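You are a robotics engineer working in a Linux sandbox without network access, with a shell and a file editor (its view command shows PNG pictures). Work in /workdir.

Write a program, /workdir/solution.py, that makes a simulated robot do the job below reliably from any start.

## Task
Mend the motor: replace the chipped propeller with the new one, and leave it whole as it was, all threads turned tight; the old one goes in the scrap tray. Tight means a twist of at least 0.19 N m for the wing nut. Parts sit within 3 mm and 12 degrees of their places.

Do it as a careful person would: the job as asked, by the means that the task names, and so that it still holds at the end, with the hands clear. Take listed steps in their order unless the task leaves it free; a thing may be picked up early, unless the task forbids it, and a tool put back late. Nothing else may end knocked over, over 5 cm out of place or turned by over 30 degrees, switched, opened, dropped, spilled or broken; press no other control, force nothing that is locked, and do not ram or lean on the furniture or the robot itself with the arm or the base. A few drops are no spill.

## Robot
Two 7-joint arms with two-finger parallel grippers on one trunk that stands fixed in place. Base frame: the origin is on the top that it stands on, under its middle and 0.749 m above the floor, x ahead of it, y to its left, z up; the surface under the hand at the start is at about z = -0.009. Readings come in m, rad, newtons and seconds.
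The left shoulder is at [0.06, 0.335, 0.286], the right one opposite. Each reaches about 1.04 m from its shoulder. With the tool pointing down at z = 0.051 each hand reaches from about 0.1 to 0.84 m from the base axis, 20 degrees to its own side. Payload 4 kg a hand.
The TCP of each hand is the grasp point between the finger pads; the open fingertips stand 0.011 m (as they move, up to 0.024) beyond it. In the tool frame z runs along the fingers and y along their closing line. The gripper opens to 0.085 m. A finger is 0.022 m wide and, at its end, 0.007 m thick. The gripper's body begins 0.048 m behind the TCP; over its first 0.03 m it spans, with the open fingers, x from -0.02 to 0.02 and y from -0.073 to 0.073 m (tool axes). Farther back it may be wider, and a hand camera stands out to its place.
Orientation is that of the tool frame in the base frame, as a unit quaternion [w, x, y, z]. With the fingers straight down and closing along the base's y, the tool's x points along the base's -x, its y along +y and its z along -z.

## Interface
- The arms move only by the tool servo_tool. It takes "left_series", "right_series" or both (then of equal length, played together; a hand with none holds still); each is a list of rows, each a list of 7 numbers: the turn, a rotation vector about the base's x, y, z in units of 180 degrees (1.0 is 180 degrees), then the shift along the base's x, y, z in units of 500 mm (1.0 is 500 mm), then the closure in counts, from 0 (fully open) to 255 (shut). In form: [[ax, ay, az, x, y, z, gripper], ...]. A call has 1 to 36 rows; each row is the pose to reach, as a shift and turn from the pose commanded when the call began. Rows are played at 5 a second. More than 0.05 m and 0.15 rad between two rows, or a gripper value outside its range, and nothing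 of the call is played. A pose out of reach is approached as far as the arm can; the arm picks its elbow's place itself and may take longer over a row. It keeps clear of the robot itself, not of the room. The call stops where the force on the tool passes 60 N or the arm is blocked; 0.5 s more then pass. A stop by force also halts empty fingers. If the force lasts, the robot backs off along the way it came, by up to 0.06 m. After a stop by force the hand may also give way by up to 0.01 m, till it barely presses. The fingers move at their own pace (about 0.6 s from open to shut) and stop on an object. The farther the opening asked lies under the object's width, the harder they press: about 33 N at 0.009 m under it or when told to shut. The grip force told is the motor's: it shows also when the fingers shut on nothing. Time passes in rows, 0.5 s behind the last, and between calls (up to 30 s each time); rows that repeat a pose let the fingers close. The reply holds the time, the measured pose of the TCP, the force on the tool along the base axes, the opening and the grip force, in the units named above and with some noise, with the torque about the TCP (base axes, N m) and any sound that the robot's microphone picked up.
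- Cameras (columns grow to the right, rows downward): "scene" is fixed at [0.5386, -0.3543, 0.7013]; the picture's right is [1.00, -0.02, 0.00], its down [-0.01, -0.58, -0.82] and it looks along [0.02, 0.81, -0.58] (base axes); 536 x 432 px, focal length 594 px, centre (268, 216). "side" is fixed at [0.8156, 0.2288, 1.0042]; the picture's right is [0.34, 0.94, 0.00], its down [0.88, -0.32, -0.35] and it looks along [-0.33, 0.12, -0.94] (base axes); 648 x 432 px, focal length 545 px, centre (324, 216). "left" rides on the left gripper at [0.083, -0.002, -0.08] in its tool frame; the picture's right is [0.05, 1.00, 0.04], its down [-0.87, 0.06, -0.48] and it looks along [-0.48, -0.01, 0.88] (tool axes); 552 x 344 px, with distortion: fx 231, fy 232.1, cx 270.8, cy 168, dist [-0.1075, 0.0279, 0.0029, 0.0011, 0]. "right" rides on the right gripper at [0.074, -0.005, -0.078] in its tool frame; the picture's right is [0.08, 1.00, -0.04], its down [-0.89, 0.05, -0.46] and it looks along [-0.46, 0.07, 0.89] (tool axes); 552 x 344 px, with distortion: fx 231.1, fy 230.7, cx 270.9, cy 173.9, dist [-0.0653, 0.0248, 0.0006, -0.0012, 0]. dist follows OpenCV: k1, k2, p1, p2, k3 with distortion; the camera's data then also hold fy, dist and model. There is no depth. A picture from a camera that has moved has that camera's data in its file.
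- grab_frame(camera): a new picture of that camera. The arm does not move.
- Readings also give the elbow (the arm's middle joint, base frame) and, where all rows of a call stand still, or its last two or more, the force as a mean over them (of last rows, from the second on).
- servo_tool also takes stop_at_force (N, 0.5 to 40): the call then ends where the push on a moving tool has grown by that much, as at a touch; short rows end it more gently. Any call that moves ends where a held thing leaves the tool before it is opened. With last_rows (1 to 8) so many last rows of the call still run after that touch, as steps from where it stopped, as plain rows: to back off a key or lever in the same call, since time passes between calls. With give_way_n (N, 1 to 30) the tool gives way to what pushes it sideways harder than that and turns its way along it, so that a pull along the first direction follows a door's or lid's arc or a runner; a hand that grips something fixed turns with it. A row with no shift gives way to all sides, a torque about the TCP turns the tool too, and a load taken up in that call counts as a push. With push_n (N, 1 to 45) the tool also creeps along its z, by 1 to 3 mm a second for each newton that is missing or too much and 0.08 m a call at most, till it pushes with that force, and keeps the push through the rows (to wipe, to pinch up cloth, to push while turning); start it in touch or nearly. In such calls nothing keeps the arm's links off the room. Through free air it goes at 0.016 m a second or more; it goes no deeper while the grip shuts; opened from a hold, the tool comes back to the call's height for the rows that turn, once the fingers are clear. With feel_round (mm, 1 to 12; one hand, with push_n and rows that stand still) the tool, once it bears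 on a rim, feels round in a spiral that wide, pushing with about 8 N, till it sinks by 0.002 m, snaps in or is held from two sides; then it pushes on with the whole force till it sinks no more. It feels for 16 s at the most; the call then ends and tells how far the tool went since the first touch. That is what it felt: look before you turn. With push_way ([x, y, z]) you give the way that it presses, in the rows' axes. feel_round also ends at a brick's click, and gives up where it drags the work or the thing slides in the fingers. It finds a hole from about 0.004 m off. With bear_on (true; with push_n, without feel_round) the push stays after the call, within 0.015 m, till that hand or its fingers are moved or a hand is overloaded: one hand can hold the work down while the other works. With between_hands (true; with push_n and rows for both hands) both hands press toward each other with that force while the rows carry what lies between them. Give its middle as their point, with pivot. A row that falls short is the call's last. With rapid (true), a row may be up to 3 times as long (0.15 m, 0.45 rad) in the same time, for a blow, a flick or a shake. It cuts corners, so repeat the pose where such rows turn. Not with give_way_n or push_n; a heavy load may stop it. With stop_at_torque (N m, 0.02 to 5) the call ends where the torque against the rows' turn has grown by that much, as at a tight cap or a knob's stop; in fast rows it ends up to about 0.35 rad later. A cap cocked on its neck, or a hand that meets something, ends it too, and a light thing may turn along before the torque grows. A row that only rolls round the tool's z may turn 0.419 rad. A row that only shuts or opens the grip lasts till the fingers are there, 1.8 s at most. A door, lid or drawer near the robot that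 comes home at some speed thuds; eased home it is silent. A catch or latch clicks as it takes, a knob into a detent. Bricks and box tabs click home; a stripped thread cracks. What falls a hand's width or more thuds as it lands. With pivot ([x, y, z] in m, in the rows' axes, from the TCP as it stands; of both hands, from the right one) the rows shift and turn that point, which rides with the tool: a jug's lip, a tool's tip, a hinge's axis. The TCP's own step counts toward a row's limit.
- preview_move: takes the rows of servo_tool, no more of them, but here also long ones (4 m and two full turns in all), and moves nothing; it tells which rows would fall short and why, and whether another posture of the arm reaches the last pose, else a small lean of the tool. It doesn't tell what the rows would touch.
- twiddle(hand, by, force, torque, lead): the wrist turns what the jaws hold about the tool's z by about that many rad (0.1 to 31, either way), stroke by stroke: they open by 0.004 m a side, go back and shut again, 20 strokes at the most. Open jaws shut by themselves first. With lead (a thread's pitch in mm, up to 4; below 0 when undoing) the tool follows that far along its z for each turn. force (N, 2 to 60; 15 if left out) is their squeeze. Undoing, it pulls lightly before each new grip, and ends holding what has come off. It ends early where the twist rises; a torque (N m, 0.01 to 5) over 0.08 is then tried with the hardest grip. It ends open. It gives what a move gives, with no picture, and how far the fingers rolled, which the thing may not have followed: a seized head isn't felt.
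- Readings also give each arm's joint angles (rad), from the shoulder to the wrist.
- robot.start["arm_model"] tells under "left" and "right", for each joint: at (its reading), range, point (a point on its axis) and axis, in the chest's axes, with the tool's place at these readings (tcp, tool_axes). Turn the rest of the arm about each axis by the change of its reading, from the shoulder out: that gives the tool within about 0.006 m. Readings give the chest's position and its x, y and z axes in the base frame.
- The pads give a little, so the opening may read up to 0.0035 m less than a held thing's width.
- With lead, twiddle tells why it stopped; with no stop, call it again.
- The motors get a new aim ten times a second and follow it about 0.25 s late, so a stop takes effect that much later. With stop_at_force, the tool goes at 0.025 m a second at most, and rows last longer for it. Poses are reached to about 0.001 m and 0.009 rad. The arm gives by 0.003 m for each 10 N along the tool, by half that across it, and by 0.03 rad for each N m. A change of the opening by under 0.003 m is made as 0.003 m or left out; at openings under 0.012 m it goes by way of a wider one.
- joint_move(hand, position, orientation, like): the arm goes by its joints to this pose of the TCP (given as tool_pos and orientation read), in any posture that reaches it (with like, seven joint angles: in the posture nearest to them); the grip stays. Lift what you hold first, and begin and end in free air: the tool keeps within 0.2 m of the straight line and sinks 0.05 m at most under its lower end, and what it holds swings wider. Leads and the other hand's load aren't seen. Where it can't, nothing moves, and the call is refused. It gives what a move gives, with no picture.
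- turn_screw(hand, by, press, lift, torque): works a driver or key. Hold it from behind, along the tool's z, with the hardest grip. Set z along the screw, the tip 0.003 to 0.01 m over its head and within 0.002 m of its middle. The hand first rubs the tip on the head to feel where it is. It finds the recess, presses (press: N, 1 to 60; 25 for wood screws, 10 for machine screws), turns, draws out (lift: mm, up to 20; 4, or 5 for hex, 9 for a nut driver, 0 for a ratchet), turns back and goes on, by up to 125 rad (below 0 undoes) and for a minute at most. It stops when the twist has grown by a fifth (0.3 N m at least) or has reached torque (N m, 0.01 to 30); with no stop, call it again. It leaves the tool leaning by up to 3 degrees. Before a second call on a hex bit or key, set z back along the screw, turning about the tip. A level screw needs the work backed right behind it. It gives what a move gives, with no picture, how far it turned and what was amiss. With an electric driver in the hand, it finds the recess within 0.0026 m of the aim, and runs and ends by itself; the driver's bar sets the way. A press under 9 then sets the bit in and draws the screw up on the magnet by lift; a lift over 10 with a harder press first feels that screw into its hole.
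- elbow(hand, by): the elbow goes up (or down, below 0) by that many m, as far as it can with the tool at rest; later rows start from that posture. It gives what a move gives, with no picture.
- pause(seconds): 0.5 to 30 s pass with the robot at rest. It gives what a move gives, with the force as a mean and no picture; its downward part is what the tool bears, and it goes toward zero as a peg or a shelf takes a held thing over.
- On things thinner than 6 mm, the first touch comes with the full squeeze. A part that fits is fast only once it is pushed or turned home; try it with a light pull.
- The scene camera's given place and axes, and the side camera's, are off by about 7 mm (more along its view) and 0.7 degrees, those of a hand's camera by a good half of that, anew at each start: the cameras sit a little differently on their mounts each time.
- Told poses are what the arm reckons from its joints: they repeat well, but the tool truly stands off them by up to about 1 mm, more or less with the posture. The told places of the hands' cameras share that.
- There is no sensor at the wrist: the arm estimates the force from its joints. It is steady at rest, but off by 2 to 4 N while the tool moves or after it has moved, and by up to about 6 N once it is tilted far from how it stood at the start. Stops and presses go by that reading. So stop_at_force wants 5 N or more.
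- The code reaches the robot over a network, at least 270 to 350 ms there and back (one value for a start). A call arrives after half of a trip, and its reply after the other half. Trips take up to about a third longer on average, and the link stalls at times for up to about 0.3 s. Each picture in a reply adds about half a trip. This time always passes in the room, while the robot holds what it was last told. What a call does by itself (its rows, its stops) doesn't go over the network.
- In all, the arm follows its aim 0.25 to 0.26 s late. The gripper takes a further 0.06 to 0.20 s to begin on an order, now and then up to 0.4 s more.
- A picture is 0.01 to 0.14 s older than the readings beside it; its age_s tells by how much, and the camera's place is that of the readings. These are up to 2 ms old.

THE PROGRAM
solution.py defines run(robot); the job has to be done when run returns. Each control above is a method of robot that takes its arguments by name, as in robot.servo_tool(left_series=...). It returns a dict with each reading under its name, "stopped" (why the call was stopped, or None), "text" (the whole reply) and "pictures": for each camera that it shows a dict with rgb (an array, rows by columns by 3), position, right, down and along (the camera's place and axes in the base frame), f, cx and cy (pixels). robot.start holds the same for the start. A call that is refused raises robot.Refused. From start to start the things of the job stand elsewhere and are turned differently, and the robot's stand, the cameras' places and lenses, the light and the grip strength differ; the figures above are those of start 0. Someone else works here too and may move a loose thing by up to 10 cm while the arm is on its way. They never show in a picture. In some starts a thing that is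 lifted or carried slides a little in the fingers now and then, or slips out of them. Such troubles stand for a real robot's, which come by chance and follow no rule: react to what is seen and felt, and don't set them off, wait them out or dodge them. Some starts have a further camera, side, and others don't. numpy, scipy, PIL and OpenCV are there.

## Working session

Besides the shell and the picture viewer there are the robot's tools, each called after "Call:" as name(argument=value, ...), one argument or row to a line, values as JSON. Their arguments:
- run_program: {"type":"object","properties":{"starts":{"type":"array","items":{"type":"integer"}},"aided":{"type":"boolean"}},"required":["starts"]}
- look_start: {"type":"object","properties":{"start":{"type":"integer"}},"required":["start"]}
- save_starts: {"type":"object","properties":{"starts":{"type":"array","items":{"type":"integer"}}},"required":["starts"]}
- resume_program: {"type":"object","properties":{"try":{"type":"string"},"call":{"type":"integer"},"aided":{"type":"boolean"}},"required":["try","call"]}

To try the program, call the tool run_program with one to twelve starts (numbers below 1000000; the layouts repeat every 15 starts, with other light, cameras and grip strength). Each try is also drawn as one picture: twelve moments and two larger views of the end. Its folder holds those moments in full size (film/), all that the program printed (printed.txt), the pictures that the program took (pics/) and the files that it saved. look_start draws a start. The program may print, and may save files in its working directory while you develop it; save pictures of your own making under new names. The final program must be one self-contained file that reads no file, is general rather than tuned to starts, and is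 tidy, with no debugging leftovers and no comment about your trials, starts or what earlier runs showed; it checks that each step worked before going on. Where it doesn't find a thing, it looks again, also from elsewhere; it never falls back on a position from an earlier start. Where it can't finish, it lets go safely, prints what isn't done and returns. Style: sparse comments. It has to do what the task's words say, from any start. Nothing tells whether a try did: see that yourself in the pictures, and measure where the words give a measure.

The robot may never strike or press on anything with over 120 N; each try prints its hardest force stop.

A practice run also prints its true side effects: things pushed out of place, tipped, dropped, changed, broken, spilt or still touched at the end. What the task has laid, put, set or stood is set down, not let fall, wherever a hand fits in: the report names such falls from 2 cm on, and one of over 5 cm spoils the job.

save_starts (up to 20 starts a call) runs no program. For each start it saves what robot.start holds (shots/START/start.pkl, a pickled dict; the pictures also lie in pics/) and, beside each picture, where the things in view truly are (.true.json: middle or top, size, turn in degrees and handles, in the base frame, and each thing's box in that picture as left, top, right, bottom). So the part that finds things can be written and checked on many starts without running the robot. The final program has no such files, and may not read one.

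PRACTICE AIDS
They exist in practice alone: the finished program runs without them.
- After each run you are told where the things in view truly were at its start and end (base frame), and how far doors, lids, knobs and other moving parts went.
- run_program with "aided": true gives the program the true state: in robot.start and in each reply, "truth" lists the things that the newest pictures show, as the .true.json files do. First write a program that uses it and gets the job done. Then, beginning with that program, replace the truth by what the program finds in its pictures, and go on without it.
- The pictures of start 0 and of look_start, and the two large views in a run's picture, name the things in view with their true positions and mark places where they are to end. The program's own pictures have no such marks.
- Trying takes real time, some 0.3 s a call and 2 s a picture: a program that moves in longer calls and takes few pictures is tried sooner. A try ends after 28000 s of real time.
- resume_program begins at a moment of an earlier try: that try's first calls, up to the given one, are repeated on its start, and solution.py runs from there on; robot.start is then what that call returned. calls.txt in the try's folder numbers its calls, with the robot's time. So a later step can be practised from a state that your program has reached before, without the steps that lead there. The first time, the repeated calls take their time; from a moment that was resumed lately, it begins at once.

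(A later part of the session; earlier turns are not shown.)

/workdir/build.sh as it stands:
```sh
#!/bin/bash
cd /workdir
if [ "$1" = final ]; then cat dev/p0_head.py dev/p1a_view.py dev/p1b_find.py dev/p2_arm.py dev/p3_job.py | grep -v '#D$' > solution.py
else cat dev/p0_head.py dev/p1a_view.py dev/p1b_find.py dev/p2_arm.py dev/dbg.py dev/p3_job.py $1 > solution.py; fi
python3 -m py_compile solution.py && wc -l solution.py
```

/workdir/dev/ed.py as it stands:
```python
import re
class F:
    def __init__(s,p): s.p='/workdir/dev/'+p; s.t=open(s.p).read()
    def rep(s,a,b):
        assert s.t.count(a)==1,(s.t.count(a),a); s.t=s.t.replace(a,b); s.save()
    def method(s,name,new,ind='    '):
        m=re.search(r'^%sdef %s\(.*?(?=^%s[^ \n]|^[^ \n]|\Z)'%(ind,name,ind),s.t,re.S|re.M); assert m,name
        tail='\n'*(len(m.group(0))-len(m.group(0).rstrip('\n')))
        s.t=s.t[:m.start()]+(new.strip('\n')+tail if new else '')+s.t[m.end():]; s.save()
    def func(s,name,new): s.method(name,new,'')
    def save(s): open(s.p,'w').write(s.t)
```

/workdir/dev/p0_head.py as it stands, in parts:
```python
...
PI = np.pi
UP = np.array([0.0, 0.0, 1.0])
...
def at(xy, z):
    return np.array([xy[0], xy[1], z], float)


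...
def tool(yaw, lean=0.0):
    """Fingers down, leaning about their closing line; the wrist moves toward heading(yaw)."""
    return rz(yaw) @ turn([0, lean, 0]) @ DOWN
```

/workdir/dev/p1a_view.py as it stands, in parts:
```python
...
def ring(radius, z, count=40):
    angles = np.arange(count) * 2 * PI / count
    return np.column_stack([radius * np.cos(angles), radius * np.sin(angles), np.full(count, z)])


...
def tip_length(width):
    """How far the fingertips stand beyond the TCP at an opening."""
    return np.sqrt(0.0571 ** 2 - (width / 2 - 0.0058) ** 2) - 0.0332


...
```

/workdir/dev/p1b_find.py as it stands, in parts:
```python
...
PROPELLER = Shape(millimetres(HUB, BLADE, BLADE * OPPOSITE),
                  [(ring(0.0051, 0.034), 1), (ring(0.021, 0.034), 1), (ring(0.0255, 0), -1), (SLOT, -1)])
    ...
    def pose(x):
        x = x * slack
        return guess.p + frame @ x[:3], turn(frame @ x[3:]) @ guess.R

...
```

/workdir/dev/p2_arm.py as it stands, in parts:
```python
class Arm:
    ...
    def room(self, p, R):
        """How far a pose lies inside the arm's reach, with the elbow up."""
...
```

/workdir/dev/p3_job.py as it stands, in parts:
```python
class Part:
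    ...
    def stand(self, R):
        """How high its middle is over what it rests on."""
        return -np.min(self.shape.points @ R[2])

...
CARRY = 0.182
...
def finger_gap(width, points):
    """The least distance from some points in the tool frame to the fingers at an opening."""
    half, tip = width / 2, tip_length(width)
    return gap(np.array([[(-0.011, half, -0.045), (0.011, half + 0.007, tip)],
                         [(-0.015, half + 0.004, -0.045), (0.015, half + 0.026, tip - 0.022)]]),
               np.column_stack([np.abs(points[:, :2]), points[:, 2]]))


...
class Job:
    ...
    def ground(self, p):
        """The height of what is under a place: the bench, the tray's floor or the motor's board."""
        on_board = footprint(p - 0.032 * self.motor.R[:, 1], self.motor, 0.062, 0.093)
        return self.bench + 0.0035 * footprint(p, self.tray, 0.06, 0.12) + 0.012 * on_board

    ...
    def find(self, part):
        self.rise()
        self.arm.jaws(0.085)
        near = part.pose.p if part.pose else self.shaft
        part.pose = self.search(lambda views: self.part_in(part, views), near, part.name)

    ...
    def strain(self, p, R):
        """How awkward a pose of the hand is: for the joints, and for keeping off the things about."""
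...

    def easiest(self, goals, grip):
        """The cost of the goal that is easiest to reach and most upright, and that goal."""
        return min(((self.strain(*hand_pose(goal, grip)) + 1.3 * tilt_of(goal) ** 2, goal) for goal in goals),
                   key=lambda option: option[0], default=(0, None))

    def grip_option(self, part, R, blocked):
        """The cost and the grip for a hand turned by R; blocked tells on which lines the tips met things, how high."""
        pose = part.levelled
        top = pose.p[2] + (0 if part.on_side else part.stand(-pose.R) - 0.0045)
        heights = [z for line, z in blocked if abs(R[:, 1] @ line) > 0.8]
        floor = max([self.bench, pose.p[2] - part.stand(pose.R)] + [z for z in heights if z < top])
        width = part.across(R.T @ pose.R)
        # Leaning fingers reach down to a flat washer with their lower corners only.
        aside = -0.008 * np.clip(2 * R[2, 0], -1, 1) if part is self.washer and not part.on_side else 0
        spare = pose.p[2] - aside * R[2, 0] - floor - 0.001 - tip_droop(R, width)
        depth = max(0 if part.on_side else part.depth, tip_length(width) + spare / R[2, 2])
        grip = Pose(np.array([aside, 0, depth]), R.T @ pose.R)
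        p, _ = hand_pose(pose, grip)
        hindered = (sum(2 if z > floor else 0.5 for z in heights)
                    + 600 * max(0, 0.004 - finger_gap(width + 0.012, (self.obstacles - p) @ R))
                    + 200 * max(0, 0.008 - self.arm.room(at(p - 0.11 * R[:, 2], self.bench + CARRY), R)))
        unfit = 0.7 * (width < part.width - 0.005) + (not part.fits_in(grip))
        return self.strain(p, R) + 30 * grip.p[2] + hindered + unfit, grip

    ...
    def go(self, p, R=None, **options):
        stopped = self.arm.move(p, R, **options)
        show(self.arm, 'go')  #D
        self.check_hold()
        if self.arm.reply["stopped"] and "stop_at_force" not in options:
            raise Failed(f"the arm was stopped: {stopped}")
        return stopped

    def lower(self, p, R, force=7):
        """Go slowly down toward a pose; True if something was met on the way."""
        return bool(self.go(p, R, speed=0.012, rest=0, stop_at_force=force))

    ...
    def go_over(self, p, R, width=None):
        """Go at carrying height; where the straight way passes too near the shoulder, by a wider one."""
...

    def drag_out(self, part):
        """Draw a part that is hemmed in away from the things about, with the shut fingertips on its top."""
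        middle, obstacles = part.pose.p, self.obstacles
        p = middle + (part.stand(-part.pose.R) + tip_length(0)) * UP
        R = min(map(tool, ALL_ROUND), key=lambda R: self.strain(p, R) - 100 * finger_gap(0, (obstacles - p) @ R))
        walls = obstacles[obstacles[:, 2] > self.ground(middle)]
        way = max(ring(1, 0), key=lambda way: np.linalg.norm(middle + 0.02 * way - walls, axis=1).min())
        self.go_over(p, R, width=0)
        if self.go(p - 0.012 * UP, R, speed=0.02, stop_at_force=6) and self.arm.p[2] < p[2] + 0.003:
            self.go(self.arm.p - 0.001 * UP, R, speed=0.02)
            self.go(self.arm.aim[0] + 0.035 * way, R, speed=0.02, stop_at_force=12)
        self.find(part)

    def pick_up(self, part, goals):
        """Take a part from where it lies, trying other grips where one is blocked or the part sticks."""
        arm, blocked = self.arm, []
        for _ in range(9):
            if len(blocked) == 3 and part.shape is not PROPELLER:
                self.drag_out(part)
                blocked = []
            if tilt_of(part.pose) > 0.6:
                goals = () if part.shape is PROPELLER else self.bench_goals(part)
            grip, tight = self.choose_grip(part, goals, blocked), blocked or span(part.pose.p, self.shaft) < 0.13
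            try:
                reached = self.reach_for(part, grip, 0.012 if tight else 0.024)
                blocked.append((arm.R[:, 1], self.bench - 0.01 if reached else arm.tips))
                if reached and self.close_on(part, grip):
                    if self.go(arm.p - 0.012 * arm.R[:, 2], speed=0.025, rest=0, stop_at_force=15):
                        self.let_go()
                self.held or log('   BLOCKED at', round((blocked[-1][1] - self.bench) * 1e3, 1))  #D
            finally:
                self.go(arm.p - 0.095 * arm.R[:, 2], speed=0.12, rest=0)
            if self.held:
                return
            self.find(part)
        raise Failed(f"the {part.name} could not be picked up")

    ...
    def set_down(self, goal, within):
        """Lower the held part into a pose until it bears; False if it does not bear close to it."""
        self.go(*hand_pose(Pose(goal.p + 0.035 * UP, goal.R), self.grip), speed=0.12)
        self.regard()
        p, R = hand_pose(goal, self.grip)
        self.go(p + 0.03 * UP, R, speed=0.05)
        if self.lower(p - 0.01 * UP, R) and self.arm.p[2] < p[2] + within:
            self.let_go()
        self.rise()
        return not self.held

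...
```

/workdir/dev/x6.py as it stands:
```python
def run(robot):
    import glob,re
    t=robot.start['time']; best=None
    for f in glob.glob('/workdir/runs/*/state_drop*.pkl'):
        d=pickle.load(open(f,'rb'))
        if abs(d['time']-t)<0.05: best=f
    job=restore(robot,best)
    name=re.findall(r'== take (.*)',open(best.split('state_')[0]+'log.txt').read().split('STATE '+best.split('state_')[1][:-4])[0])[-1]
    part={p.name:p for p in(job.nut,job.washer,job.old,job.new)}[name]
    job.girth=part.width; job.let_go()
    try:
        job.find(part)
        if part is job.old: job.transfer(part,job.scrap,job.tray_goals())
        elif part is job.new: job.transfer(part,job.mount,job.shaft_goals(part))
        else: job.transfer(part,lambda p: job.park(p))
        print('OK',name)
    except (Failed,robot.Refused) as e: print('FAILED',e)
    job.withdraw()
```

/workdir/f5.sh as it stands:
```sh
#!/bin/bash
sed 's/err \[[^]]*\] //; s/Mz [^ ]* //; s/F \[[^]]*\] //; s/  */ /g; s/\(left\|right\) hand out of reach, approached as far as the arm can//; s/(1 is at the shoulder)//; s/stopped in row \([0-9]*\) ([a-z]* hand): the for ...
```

View /tmp/m.png

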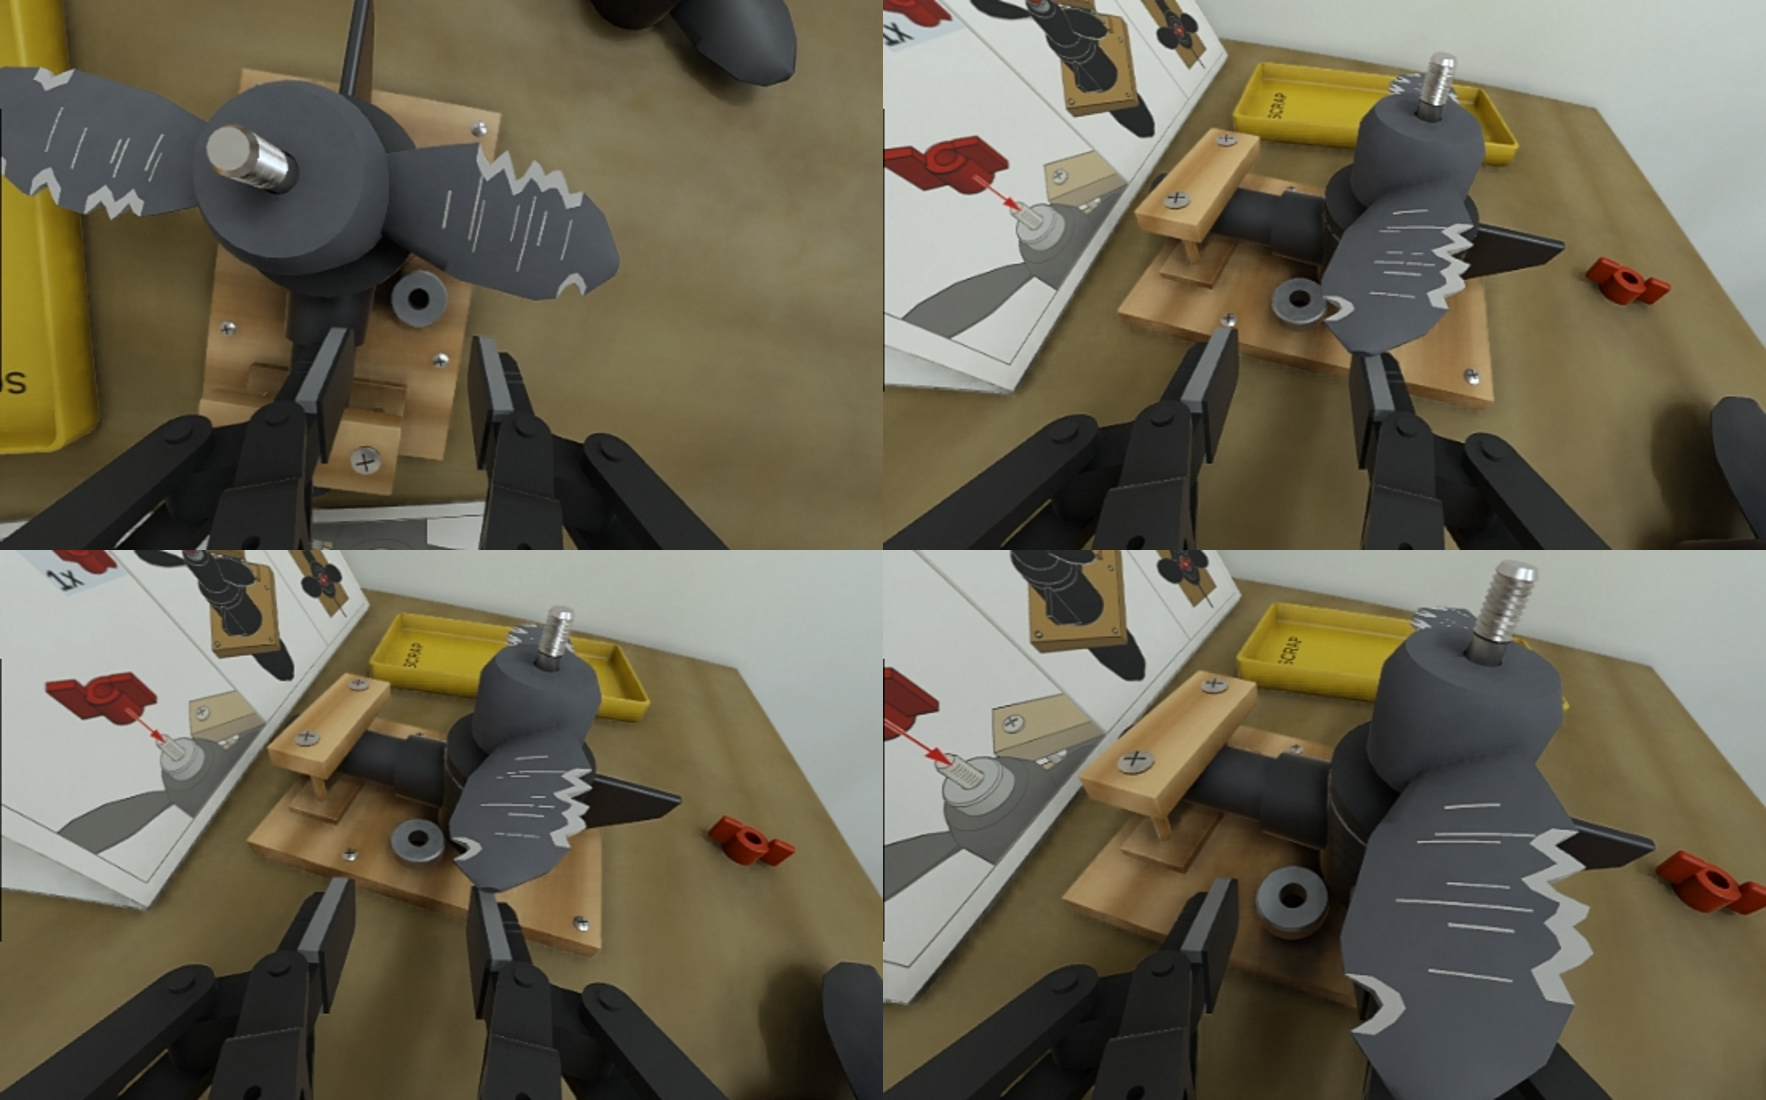

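```bash
cd /workdir/dev && cat > _e.py <<'EOF'
from ed import F
f=F('p3_job.py')
f.method('drag_out','''
    def drag_out(self, part):
        """Draw a part that is hemmed in away from the things about, with the shut fingertips on its top."""
        middle, obstacles = part.pose.p, self.obstacles
        top, walls = middle + part.stand(-part.pose.R) * UP, obstacles[obstacles[:, 2] > self.ground(middle)]
        way = max(ring(1, 0), key=lambda way: np.linalg.norm(middle + 0.02 * way - walls, axis=1).min())
        turns = [tool(yaw, lean) for yaw in np.arange(24) * PI / 12 for lean in np.linspace(-1, 0.6, 9)]
        p, R = min(((top - R @ [-0.009 * np.clip(5 * R[2, 0], -1, 1), 0, tip_length(0)], R) for R in turns),
                   key=lambda pose: self.strain(*pose) + self.hindrance(*pose, 0.012))
        self.go_over(p - 0.11 * R[:, 2], R, width=0)
        legs = (self.go(p + 0.004 * UP - back * R[:, 2], R, speed=0.025, stop_at_force=8) for back in (0.11, 0))
        if not any(legs) and self.lower(p - 0.012 * UP, R):
            self.go(self.arm.p - 0.0015 * UP, R, speed=0.02)
            self.go(self.arm.aim[0] + 0.035 * way, R, speed=0.02, stop_at_force=12)
        self.go(self.arm.p - 0.095 * R[:, 2], speed=0.12, rest=0)
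        self.find(part)
''')
f.rep('''    def easiest(self, goals, grip):
''','''    def hindrance(self, p, R, width):
        """How hard it is to bring the fingers, at an opening, into a pose."""
        return (600 * max(0, 0.004 - finger_gap(width, (self.obstacles - p) @ R))
                + 200 * max(0, 0.008 - self.arm.room(at(p - 0.11 * R[:, 2], self.bench + CARRY), R)))

    def easiest(self, goals, grip):
''')
f.rep('''        hindered = (sum(2 if z > floor else 0.5 for z in heights)
                    + 600 * max(0, 0.004 - finger_gap(width + 0.012, (self.obstacles - p) @ R))
                    + 200 * max(0, 0.008 - self.arm.room(at(p - 0.11 * R[:, 2], self.bench + CARRY), R)))
''','''        hindered = sum(2 if z > floor else 0.5 for z in heights) + self.hindrance(p, R, width + 0.012)
''')
f.rep("if len(blocked) == 3 and part.shape is not PROPELLER:","if len(blocked) == 2 + attempt // 3 and part.shape is not PROPELLER:")
f.rep("        for _ in range(9):\n            if len(blocked)","        for attempt in range(9):\n            if len(blocked)")
EOF
python3 _e.py; cd ..; ./build.sh dev/x6.py
```

```text
1548 solution.py
```

Call:
resume_program(
  try="063_start427",
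  call=163,
  aided=true,
)

```text
start 427: the program ran to its end; ended at 756 s after 165 calls; force stops 0; side effects: none; picture: runs/075_start427/film.png
truly, at the start (base frame, m): new propeller middle [0.492, 0.188, 0.012], turned -152.0 degrees; zinc anode washer middle [0.468, 0.384, 0.104], turned 47.0 degrees; wing nut middle [0.468, 0.384, 0.119], turned 47.0 degrees; chipped propeller middle [0.468, 0.384, 0.082], turned 47.0 degrees; scrap tray top [0.585, 0.554, -0.001], turned 60.0 degrees; leaflet middle [0.315, 0.633, 0.128], turned 57.0 degrees; scrap tray middle [0.585, 0.554, 0.006], turned 60.0 degrees
truly, at the end (base frame, m): new propeller middle [0.492, 0.188, 0.012], turned -152.0 degrees; zinc anode washer middle [0.713, 0.379, 0.0], turned -78.0 degrees; wing nut middle [0.608, 0.304, 0.006], turned 120.0 degrees; chipped propeller middle [0.468, 0.384, 0.082], turned 47.0 degrees; scrap tray top [0.588, 0.559, -0.001], turned 57.0 degrees; scrap tray middle [0.588, 0.559, 0.006], turned 57.0 degrees
The washer is not where it should be; looking for it.
The washer is not where it should be; looking for it.
OK washer
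```

Call:
resume_program(
  try="063_start425",
  call=134,
  aided=true,
)

```text
start 425: the program ran to its end; ended at 783 s after 197 calls; force stops 0; side effects: none; picture: runs/076_start425/film.png
truly, at the start (base frame, m): new propeller middle [0.423, 0.225, 0.012], turned -171.0 degrees; zinc anode washer middle [0.467, 0.446, 0.104], turned 52.0 degrees; wing nut middle [0.467, 0.446, 0.119], turned 52.0 degrees; chipped propeller middle [0.467, 0.446, 0.082], turned 52.0 degrees; scrap tray top [0.595, 0.593, -0.001], turned 60.0 degrees; leaflet middle [0.231, 0.627, 0.128], turned 38.0 degrees
truly, at the end (base frame, m): new propeller middle [0.423, 0.225, 0.012], turned -171.0 degrees; zinc anode washer middle [0.55, 0.433, 0.0], turned 74.0 degrees; wing nut middle [0.557, 0.311, 0.006], turned 120.0 degrees; chipped propeller middle [0.467, 0.445, 0.082], turned 47.0 degrees; scrap tray top [0.595, 0.593, -0.001], turned 60.0 degrees; scrap tray middle [0.595, 0.593, 0.006], turned 60.0 degrees; leaflet middle [0.231, 0.627, 0.128], turned 38.0 degrees
FAILED the washer could not be picked up
```

Call:
resume_program(
  try="063_start426",
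  call=98,
  aided=true,
)

```text
start 426: the program ran to its end; ended at 638 s after 185 calls; force stops 0; side effects: none; picture: runs/077_start426/film.png
truly, at the start (base frame, m): new propeller middle [0.244, -0.323, 0.016], turned 113.0 degrees; zinc anode washer middle [0.209, -0.601, 0.108], turned -88.0 degrees; wing nut middle [0.209, -0.601, 0.126], turned -119.0 degrees; chipped propeller middle [0.209, -0.601, 0.086], turned -88.0 degrees; scrap tray top [0.214, -0.81, 0.002], turned -96.0 degrees; scrap tray middle [0.214, -0.81, 0.01], turned -96.0 degrees; yellow plug middle [0.396, -0.124, 0.007], turned -134.0 degrees
truly, at the end (base frame, m): new propeller middle [0.244, -0.323, 0.016], turned 113.0 degrees; zinc anode washer middle [0.043, -0.612, 0.004], turned 135.0 degrees; wing nut middle [0.323, -0.471, 0.01], turned 179.0 degrees; chipped propeller middle [0.208, -0.601, 0.086], turned -86.0 degrees; scrap tray top [0.214, -0.81, 0.002], turned -96.0 degrees; scrap tray middle [0.214, -0.81, 0.01], turned -96.0 degrees
OK washer
```

Call:
resume_program(
  try="063_start428",
  call=223,
  aided=true,
)

```text
start 428: the program ran to its end; ended at 716 s after 106 calls; force stops 0; side effects: none; picture: runs/078_start428/film.png
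truly, at the start (base frame, m): new propeller middle [0.339, 0.211, 0.009], turned 15.0 degrees; zinc anode washer middle [0.498, 0.416, 0.1], turned 48.0 degrees; wing nut middle [0.498, 0.416, 0.118], turned -72.0 degrees; chipped propeller middle [0.498, 0.416, 0.079], turned 48.0 degrees; scrap tray top [0.606, 0.558, -0.005], turned 53.0 degrees; leaflet middle [0.209, 0.585, 0.124], turned 54.0 degrees; scrap tray middle [0.606, 0.558, 0.003], turned 53.0 degrees; yellow plug middle [0.096, 0.184, -0.001], turned -5.0 degrees
truly, at the end (base frame, m): new propeller middle [0.339, 0.211, 0.009], turned 15.0 degrees; zinc anode washer middle [0.261, 0.332, -0.004], turned -162.0 degrees; wing nut middle [0.5, 0.256, 0.002], turned 90.0 degrees; chipped propeller middle [0.499, 0.415, 0.079], turned 48.0 degrees; scrap tray top [0.606, 0.558, -0.005], turned 53.0 degrees; scrap tray middle [0.606, 0.558, 0.003], turned 53.0 degrees
OK wing nut
```

Call:
resume_program(
  try="058_start392",
  call=245,
  aided=true,
)

```text
start 392: the program ran to its end; ended at 831 s after 116 calls; force stops 0; side effects: none; picture: runs/079_start392/film.png
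truly, at the start (base frame, m): new propeller middle [0.257, 0.358, 0.008], turned 137.0 degrees; zinc anode washer middle [0.467, 0.462, 0.1], turned 50.0 degrees; wing nut middle [0.467, 0.462, 0.118], turned -19.0 degrees; chipped propeller middle [0.467, 0.462, 0.078], turned 50.0 degrees; scrap tray top [0.575, 0.6, -0.005], turned 31.0 degrees; leaflet middle [0.225, 0.701, 0.124], turned 56.0 degrees; scrap tray middle [0.575, 0.6, 0.002], turned 31.0 degrees
truly, at the end (base frame, m): new propeller middle [0.257, 0.358, 0.008], turned 137.0 degrees; zinc anode washer middle [0.467, 0.462, 0.1], turned 50.0 degrees; wing nut middle [0.468, 0.301, 0.002], turned 90.0 degrees; chipped propeller middle [0.467, 0.462, 0.078], turned 50.0 degrees; scrap tray top [0.575, 0.601, -0.005], turned 31.0 degrees; scrap tray middle [0.575, 0.601, 0.002], turned 31.0 degrees
OK wing nut
```

```bash
cd /workdir && for r in 075_start427 076_start425 077_start426; do echo "=== $r"; grep "TOUCH\|force on\|closed\|DROPPED\|== \|regard\|part_in.*tilt 0.0" runs/$r/log.txt | ./f5.sh 125 | head -n 36; done
```

```text
=== 075_start427
part_in washer #2 [0.4133 0.3816 0.0122] yaw -5.9 tilt 0.0 score 0.70 ERR [ 0.3 -0.4 0.2] yaw -56.9 tilt 0
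== take washer
 reach t=391.2 p [0.4049 0.386 0.0598] yaw 144.0 roll -0.79 lean [ -8.5 -12.1] open 0.0396 TOUCH 8
part_in washer #7 [0.4136 0.381 0.0122] yaw -5.8 tilt 0.0 score 0.68 ERR [ 0.6 -1. 0.2] yaw -56.8 tilt 0
 reach t=436.0 p [0.3992 0.3622 0.0325] yaw -125.8 roll 0.85 lean [ 51.1 -36.9] open 0.0407 TOUCH 12
part_in washer #13 [0.4135 0.3811 0.0122] yaw 16.3 tilt 0.0 score 0.73 ERR [ 0.5 -0.9 0.2] yaw -34.7 tilt 0
 go t=477.6 p [0.4126 0.382 0.0418] yaw 149.8 roll -0.67 lean [-11.6 -19.8] open 0.0 TOUCH 4
 closed t=534.0 p [0.3625 0.3568 0.0175] yaw -129.6 roll 0.79 lean [ 47.5 -39.3] open 0.0281 
== put washer
regard washer #22 [0.3322 0.2369 0.0329] yaw -98.9 tilt 41.4 score 0.76 ERR [-5.8 2.9 -7.1] yaw -60.9 tilt 25
regard washer #24 [0.6234 0.3886 0.0424] yaw -94.4 tilt 26.0 score 0.60 ERR [-3.6 0.6 -6.6] yaw -63.4 tilt 9
regard washer #26 [0.3329 0.1437 0.038 ] yaw -126.1 tilt 25.8 score 0.70 ERR [-2.1 2.7 -7. ] yaw -70.1 tilt 9
regard washer #28 [0.383 0.0687 0.0386] yaw -115.2 tilt 25.8 score 0.72 ERR [-3. 2.7 -8.4] yaw -65.2 tilt 9
 DROPPED t=612.5 p [0.4498 0.1327 0.177 ] yaw 145.2 roll -0.14 lean [-10.2 -9.1] open 0.0 stopped in row 5 (left hand): the h
part_in washer #31 [0.4235 0.0772 0.0002] yaw 18.7 tilt 0.0 score 0.87 ERR [-0.5 -0.8 0.2] yaw -48.3 tilt 180
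== take washer
 closed t=670.2 p [0.4244 0.0772 0.0216] yaw -131.2 roll 1.46 lean [-0.2 -0.1] open 0.0259 
== put washer
regard washer #36 [0.7132 0.3786 0.0355] yaw 33.4 tilt 0.1 score 0.84 ERR [ 0.2 -0.4 0.5] yaw -49.6 tilt 180
 DROPPED t=685.3 p [0.7129 0.3792 0.051 ] yaw -123.4 roll 0.91 lean [-0.2 0. ] open 0.0 stopped in row 2 (left hand): the hel
part_in washer #39 [0.7132 0.3791 0.0002] yaw -13.9 tilt 0.0 score 0.87 
== take washer
 closed t=730.3 p [0.7129 0.3793 0.0217] yaw -134.1 roll 0.73 lean [0. 0.] open 0.0274 
== put washer
regard washer #44 [0.7125 0.3786 0.0347] yaw -11.7 tilt 0.1 score 0.85 ERR [ 0.5 -0.4 -0.3] yaw 78.3 tilt 180
 go t=747.2 p [0.713 0.3784 0.0215] yaw -108.3 roll 1.18 lean [-0.1 0.1] open 0.0274 TOUCH 16
=== 076_start425
part_in washer #2 [0.5171 0.4354 0.0126] yaw 22.6 tilt 0.0 score 0.79 ERR [ 0.1 -0.6 0.6] yaw -33.4 tilt 0
== take washer
 reach t=316.8 p [0.526 0.4289 0.0775] yaw 142.7 roll -0.86 lean [7.5 9.6] open 0.0408 TOUCH 4
part_in washer #7 [0.5172 0.4355 0.0126] yaw -5.7 tilt 0.0 score 0.80 ERR [ 0.2 -0.5 0.6] yaw -61.7 tilt 0
 reach t=355.7 p [0.529 0.4278 0.0776] yaw 144.3 roll -0.83 lean [ 8.5 12.2] open 0.0404 TOUCH 5
part_in washer #12 [0.5175 0.4353 0.0126] yaw -13.9 tilt 0.0 score 0.78 ERR [ 0.5 -0.7 0.6] yaw -69.9 tilt 0
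 go t=397.0 p [0.5255 0.4325 0.0423] yaw 164.7 roll -0.48 lean [ 8.9 33.1] open 0.0 TOUCH 5
 reach t=443.2 p [0.5482 0.4318 0.0387] yaw 139.4 roll -0.92 lean [7.6 8.8] open 0.0396 TOUCH 10
 reach t=484.1 p [0.5463 0.4336 0.0382] yaw 140.9 roll -0.89 lean [6.1 7.6] open 0.0404 TOUCH 11
 reach t=525.3 p [0.5471 0.4321 0.0386] yaw 141.4 roll -0.88 lean [6.3 8.3] open 0.04 TOUCH 10
part_in washer #33 [0.5492 0.4288 0.0006] yaw -13.3 tilt 0.0 score 0.81 ERR [ 0.2 -0.2 0.6] yaw -88.3 tilt 0
 closed t=618.8 p [0.5575 0.4217 0.0303] yaw 166.7 roll -0.43 lean [ 6.2 25.2] open 0.0 
part_in washer #40 [0.5503 0.4325 0.0006] yaw -15.1 tilt 0.0 score 0.79 ERR [ 0.3 -0.5 0.6] yaw -89.1 tilt 0
 reach t=665.5 p [0.5578 0.4333 0.0323] yaw -164.6 roll 0.05 lean [-6. 23.2] open 0.04 TOUCH 10
part_in washer #45 [0.5505 0.4322 0.0006] yaw 20.3 tilt 0.0 score 0.80 ERR [ 0.5 -0.8 0.6] yaw -53.7 tilt 0
 reach t=710.1 p [0.5574 0.4336 0.0321] yaw -159.4 roll 0.15 lean [-8. 22.2] open 0.0404 TOUCH 12
part_in washer #50 [0.5506 0.4321 0.0006] yaw -11.2 tilt 0.0 score 0.79 ERR [ 0.6 -0.9 0.6] yaw -85.2 tilt 0
 reach t=755.9 p [0.5517 0.43 0.0367] yaw -70.9 roll 1.70 lean [6.1 2.1] open 0.0404 TOUCH 11
part_in washer #55 [0.5503 0.4322 0.0006] yaw -15.0 tilt 0.0 score 0.78 ERR [ 0.3 -0.8 0.6] yaw -89.0 tilt 0
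=== 077_start426
== take washer
 reach t=243.8 p [ 0.2845 -0.5266 0.0535] yaw 60.1 roll -1.38 lean [-48.5 8. ] open 0.0405 TOUCH 9
part_in washer #8 [ 0.2805 -0.5605 0.0156] yaw 5.8 tilt 0.0 score 0.77 ERR [-0.5 -0.5 -3.4] yaw -2.2 tilt 165
 reach t=280.8 p [ 0.2762 -0.5599 0.0589] yaw -174.3 roll 0.92 lean [ 0.9 -8.8] open 0.0396 TOUCH 9
part_in washer #13 [ 0.2805 -0.5605 0.0156] yaw 1.3 tilt 0.0 score 0.74 ERR [-0.5 -0.5 -3.4] yaw -6.7 tilt 165
 go t=319.9 p [ 0.2766 -0.5597 0.0481] yaw 165.1 roll 0.55 lean [ 3.1 11.2] open 0.0 TOUCH 3
part_in washer #16 [ 0.2774 -0.5593 0.0156] yaw -4.6 tilt 0.0 score 0.72 ERR [-0.6 -0.3 -0.4] yaw -11.6 tilt 180
 reach t=368.0 p [ 0.2797 -0.5406 0.0339] yaw 85.3 roll -0.89 lean [-62.7 5. ] open 0.0399 TOUCH 12
part_in washer #22 [ 0.2782 -0.5603 0.0156] yaw -10.2 tilt 0.0 score 0.73 ERR [ 0.2 -1.3 -0.4] yaw -17.2 tilt 180
 closed t=429.7 p [ 0.2819 -0.5378 0.0354] yaw 79.6 roll -1.00 lean [-62. 11.1] open 0.0
part_in washer #29 [ 0.2766 -0.5738 0.0156] yaw 8.9 tilt 0.0 score 0.70 ERR [-0.4 -0.8 -0.4] yaw 6.9 tilt 180
 reach t=473.0 p [ 0.2921 -0.562 0.0819] yaw 38.7 roll -1.68 lean [-13.2 16.3] open 0.0396 TOUCH 4
part_in washer #34 [ 0.2762 -0.5741 0.0156] yaw 12.0 tilt 0.0 score 0.69 ERR [-0.8 -1.1 -0.4] yaw 10.0 tilt 180
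 go t=509.6 p [ 0.2798 -0.5725 0.0445] yaw 180.0 roll 0.84 lean [ 0. -11.5] open 0.0 TOUCH 4
part_in washer #37 [ 0.2533 -0.5461 0.0156] yaw 8.0 tilt 0.0 score 0.78 ERR [-0.7 -1.1 -0.4] yaw 6.0 tilt 180
 closed t=563.2 p [ 0.2603 -0.5336 0.0343] yaw 67.8 roll -1.16 lean [-50.1 20.3] open 0.026
regard washer #43 [ 0.0437 -0.611 0.0418] yaw -81.7 tilt 25.6 score 0.67 ERR [ 0.7 0. -1.2] yaw -13.7 tilt 150
 go t=582.8 p [ 0.0489 -0.6146 0.0324] yaw 27.7 roll -1.05 lean [-2.8 33.3] open 0.0257 TOUCH 15
 closed t=613.6 p [ 0.0443 -0.6098 0.0254] yaw 59.9 roll -0.47 lean [0.2 0.1] open 0.0272
== put washer
regard washer #48 [ 0.0432 -0.6114 0.0377] yaw -67.4 tilt 0.1 score 0.78 ERR [ 0.2 -0.4 -0.3] yaw -14.4 tilt 180
 go t=629.5 p [ 0.0431 -0.6121 0.0254] yaw 67.6 roll -0.34 lean [-0. -0.2] open 0.0257 TOUCH 15
```

```bash
cd /workdir/dev && cat > _e.py <<'EOF'
from ed import F
f=F('p3_job.py')
f.rep("self.arm.aim[0] + 0.035 * way","self.arm.aim[0] + 0.055 * way")
f.rep("if self.lower(p - 0.01 * UP, R) and self.arm.p[2] < p[2] + within","if self.lower(p - 0.02 * UP, R) and self.arm.p[2] < p[2] + within")
EOF
python3 _e.py; cd ..; ./build.sh dev/x6.py; grep -A8 "t=525.3" runs/076_start425/log.txt | ./f5.sh 140;  grep "t=5[5-7]" runs/076_start425/log.txt | ./f5.sh 140
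```

```text
1548 solution.py
 reach t=525.3 p [0.5471 0.4321 0.0386] yaw 141.4 roll -0.88 lean [6.3 8.3] open 0.04 TOUCH 10
 BLOCKED at 18.7
 go t=527.3 p [0.5612 0.4221 0.132 ] yaw 141.4 roll -0.86 lean [6.4 8.2] open 0.04 
 go t=529.0 p [0.5607 0.4225 0.1785] yaw 141.5 roll -0.86 lean [6.4 8.2] open 0.04 
part_in washer #30 [0.543 0.4346 0.0077] yaw 22.7 tilt 38.9 score 0.65 ERR [-0. -0.4 -0.3] yaw -38.3 tilt 43
part_in washer #30 [ 0.4842 0.3799 -0.0018] yaw 51.6 tilt 100.4 score 0.43 ERR [-58.8 -55.1 -9.8] yaw -9.4 tilt 43
 go t=556.0 p [0.5427 0.4348 0.178 ] yaw 135.6 roll -1.00 lean [0.1 0.2] open 0.0 
 go t=558.1 p [0.5427 0.4349 0.1569] yaw 135.1 roll -1.00 lean [0.1 0.2] open 0.0 
 go t=563.5 p [0.5424 0.4353 0.0469] yaw 135.1 roll -1.00 lean [0.1 0.2] open 0.0 
 go t=556.0 p [0.5427 0.4348 0.178 ] yaw 135.6 roll -1.00 lean [0.1 0.2] open 0.0 
 go t=558.1 p [0.5427 0.4349 0.1569] yaw 135.1 roll -1.00 lean [0.1 0.2] open 0.0 
 go t=563.5 p [0.5424 0.4353 0.0469] yaw 135.1 roll -1.00 lean [0.1 0.2] open 0.0 
 go t=565.8 p [0.5428 0.4353 0.0312] yaw 135.1 roll -1.00 lean [0.1 0.2] open 0.0 
 go t=567.8 p [0.5427 0.4357 0.1264] yaw 135.1 roll -1.00 lean [0. 0.1] open 0.0 
 go t=569.7 p [0.5423 0.4359 0.1782] yaw 135.1 roll -1.00 lean [0. 0.1] open 0.0 
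```

Call:
resume_program(
  try="063_start425",
  call=134,
  aided=true,
)

```text
start 425: the program ran to its end; ended at 653 s after 153 calls; force stops 0; side effects: none; picture: runs/080_start425/film.png
truly, at the start (base frame, m): new propeller middle [0.423, 0.225, 0.012], turned -171.0 degrees; zinc anode washer middle [0.467, 0.446, 0.104], turned 52.0 degrees; wing nut middle [0.467, 0.446, 0.119], turned 52.0 degrees; chipped propeller middle [0.467, 0.446, 0.082], turned 52.0 degrees; scrap tray top [0.595, 0.593, -0.001], turned 60.0 degrees; leaflet middle [0.231, 0.627, 0.128], turned 38.0 degrees
truly, at the end (base frame, m): new propeller middle [0.423, 0.225, 0.012], turned -171.0 degrees; zinc anode washer middle [0.617, 0.391, 0.0], turned 100.0 degrees; wing nut middle [0.557, 0.311, 0.006], turned 120.0 degrees; chipped propeller middle [0.467, 0.445, 0.082], turned 47.0 degrees; scrap tray top [0.595, 0.593, -0.001], turned 60.0 degrees; scrap tray middle [0.595, 0.593, 0.006], turned 60.0 degrees
OK washer
```

```bash
cd /workdir && sed -i 's/self.lower(p - 0.012 \* UP, R):/self.lower(p - 0.022 * UP, R):/' dev/p3_job.py && ./build.sh dev/x5.py
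```

```text
1552 solution.py
```

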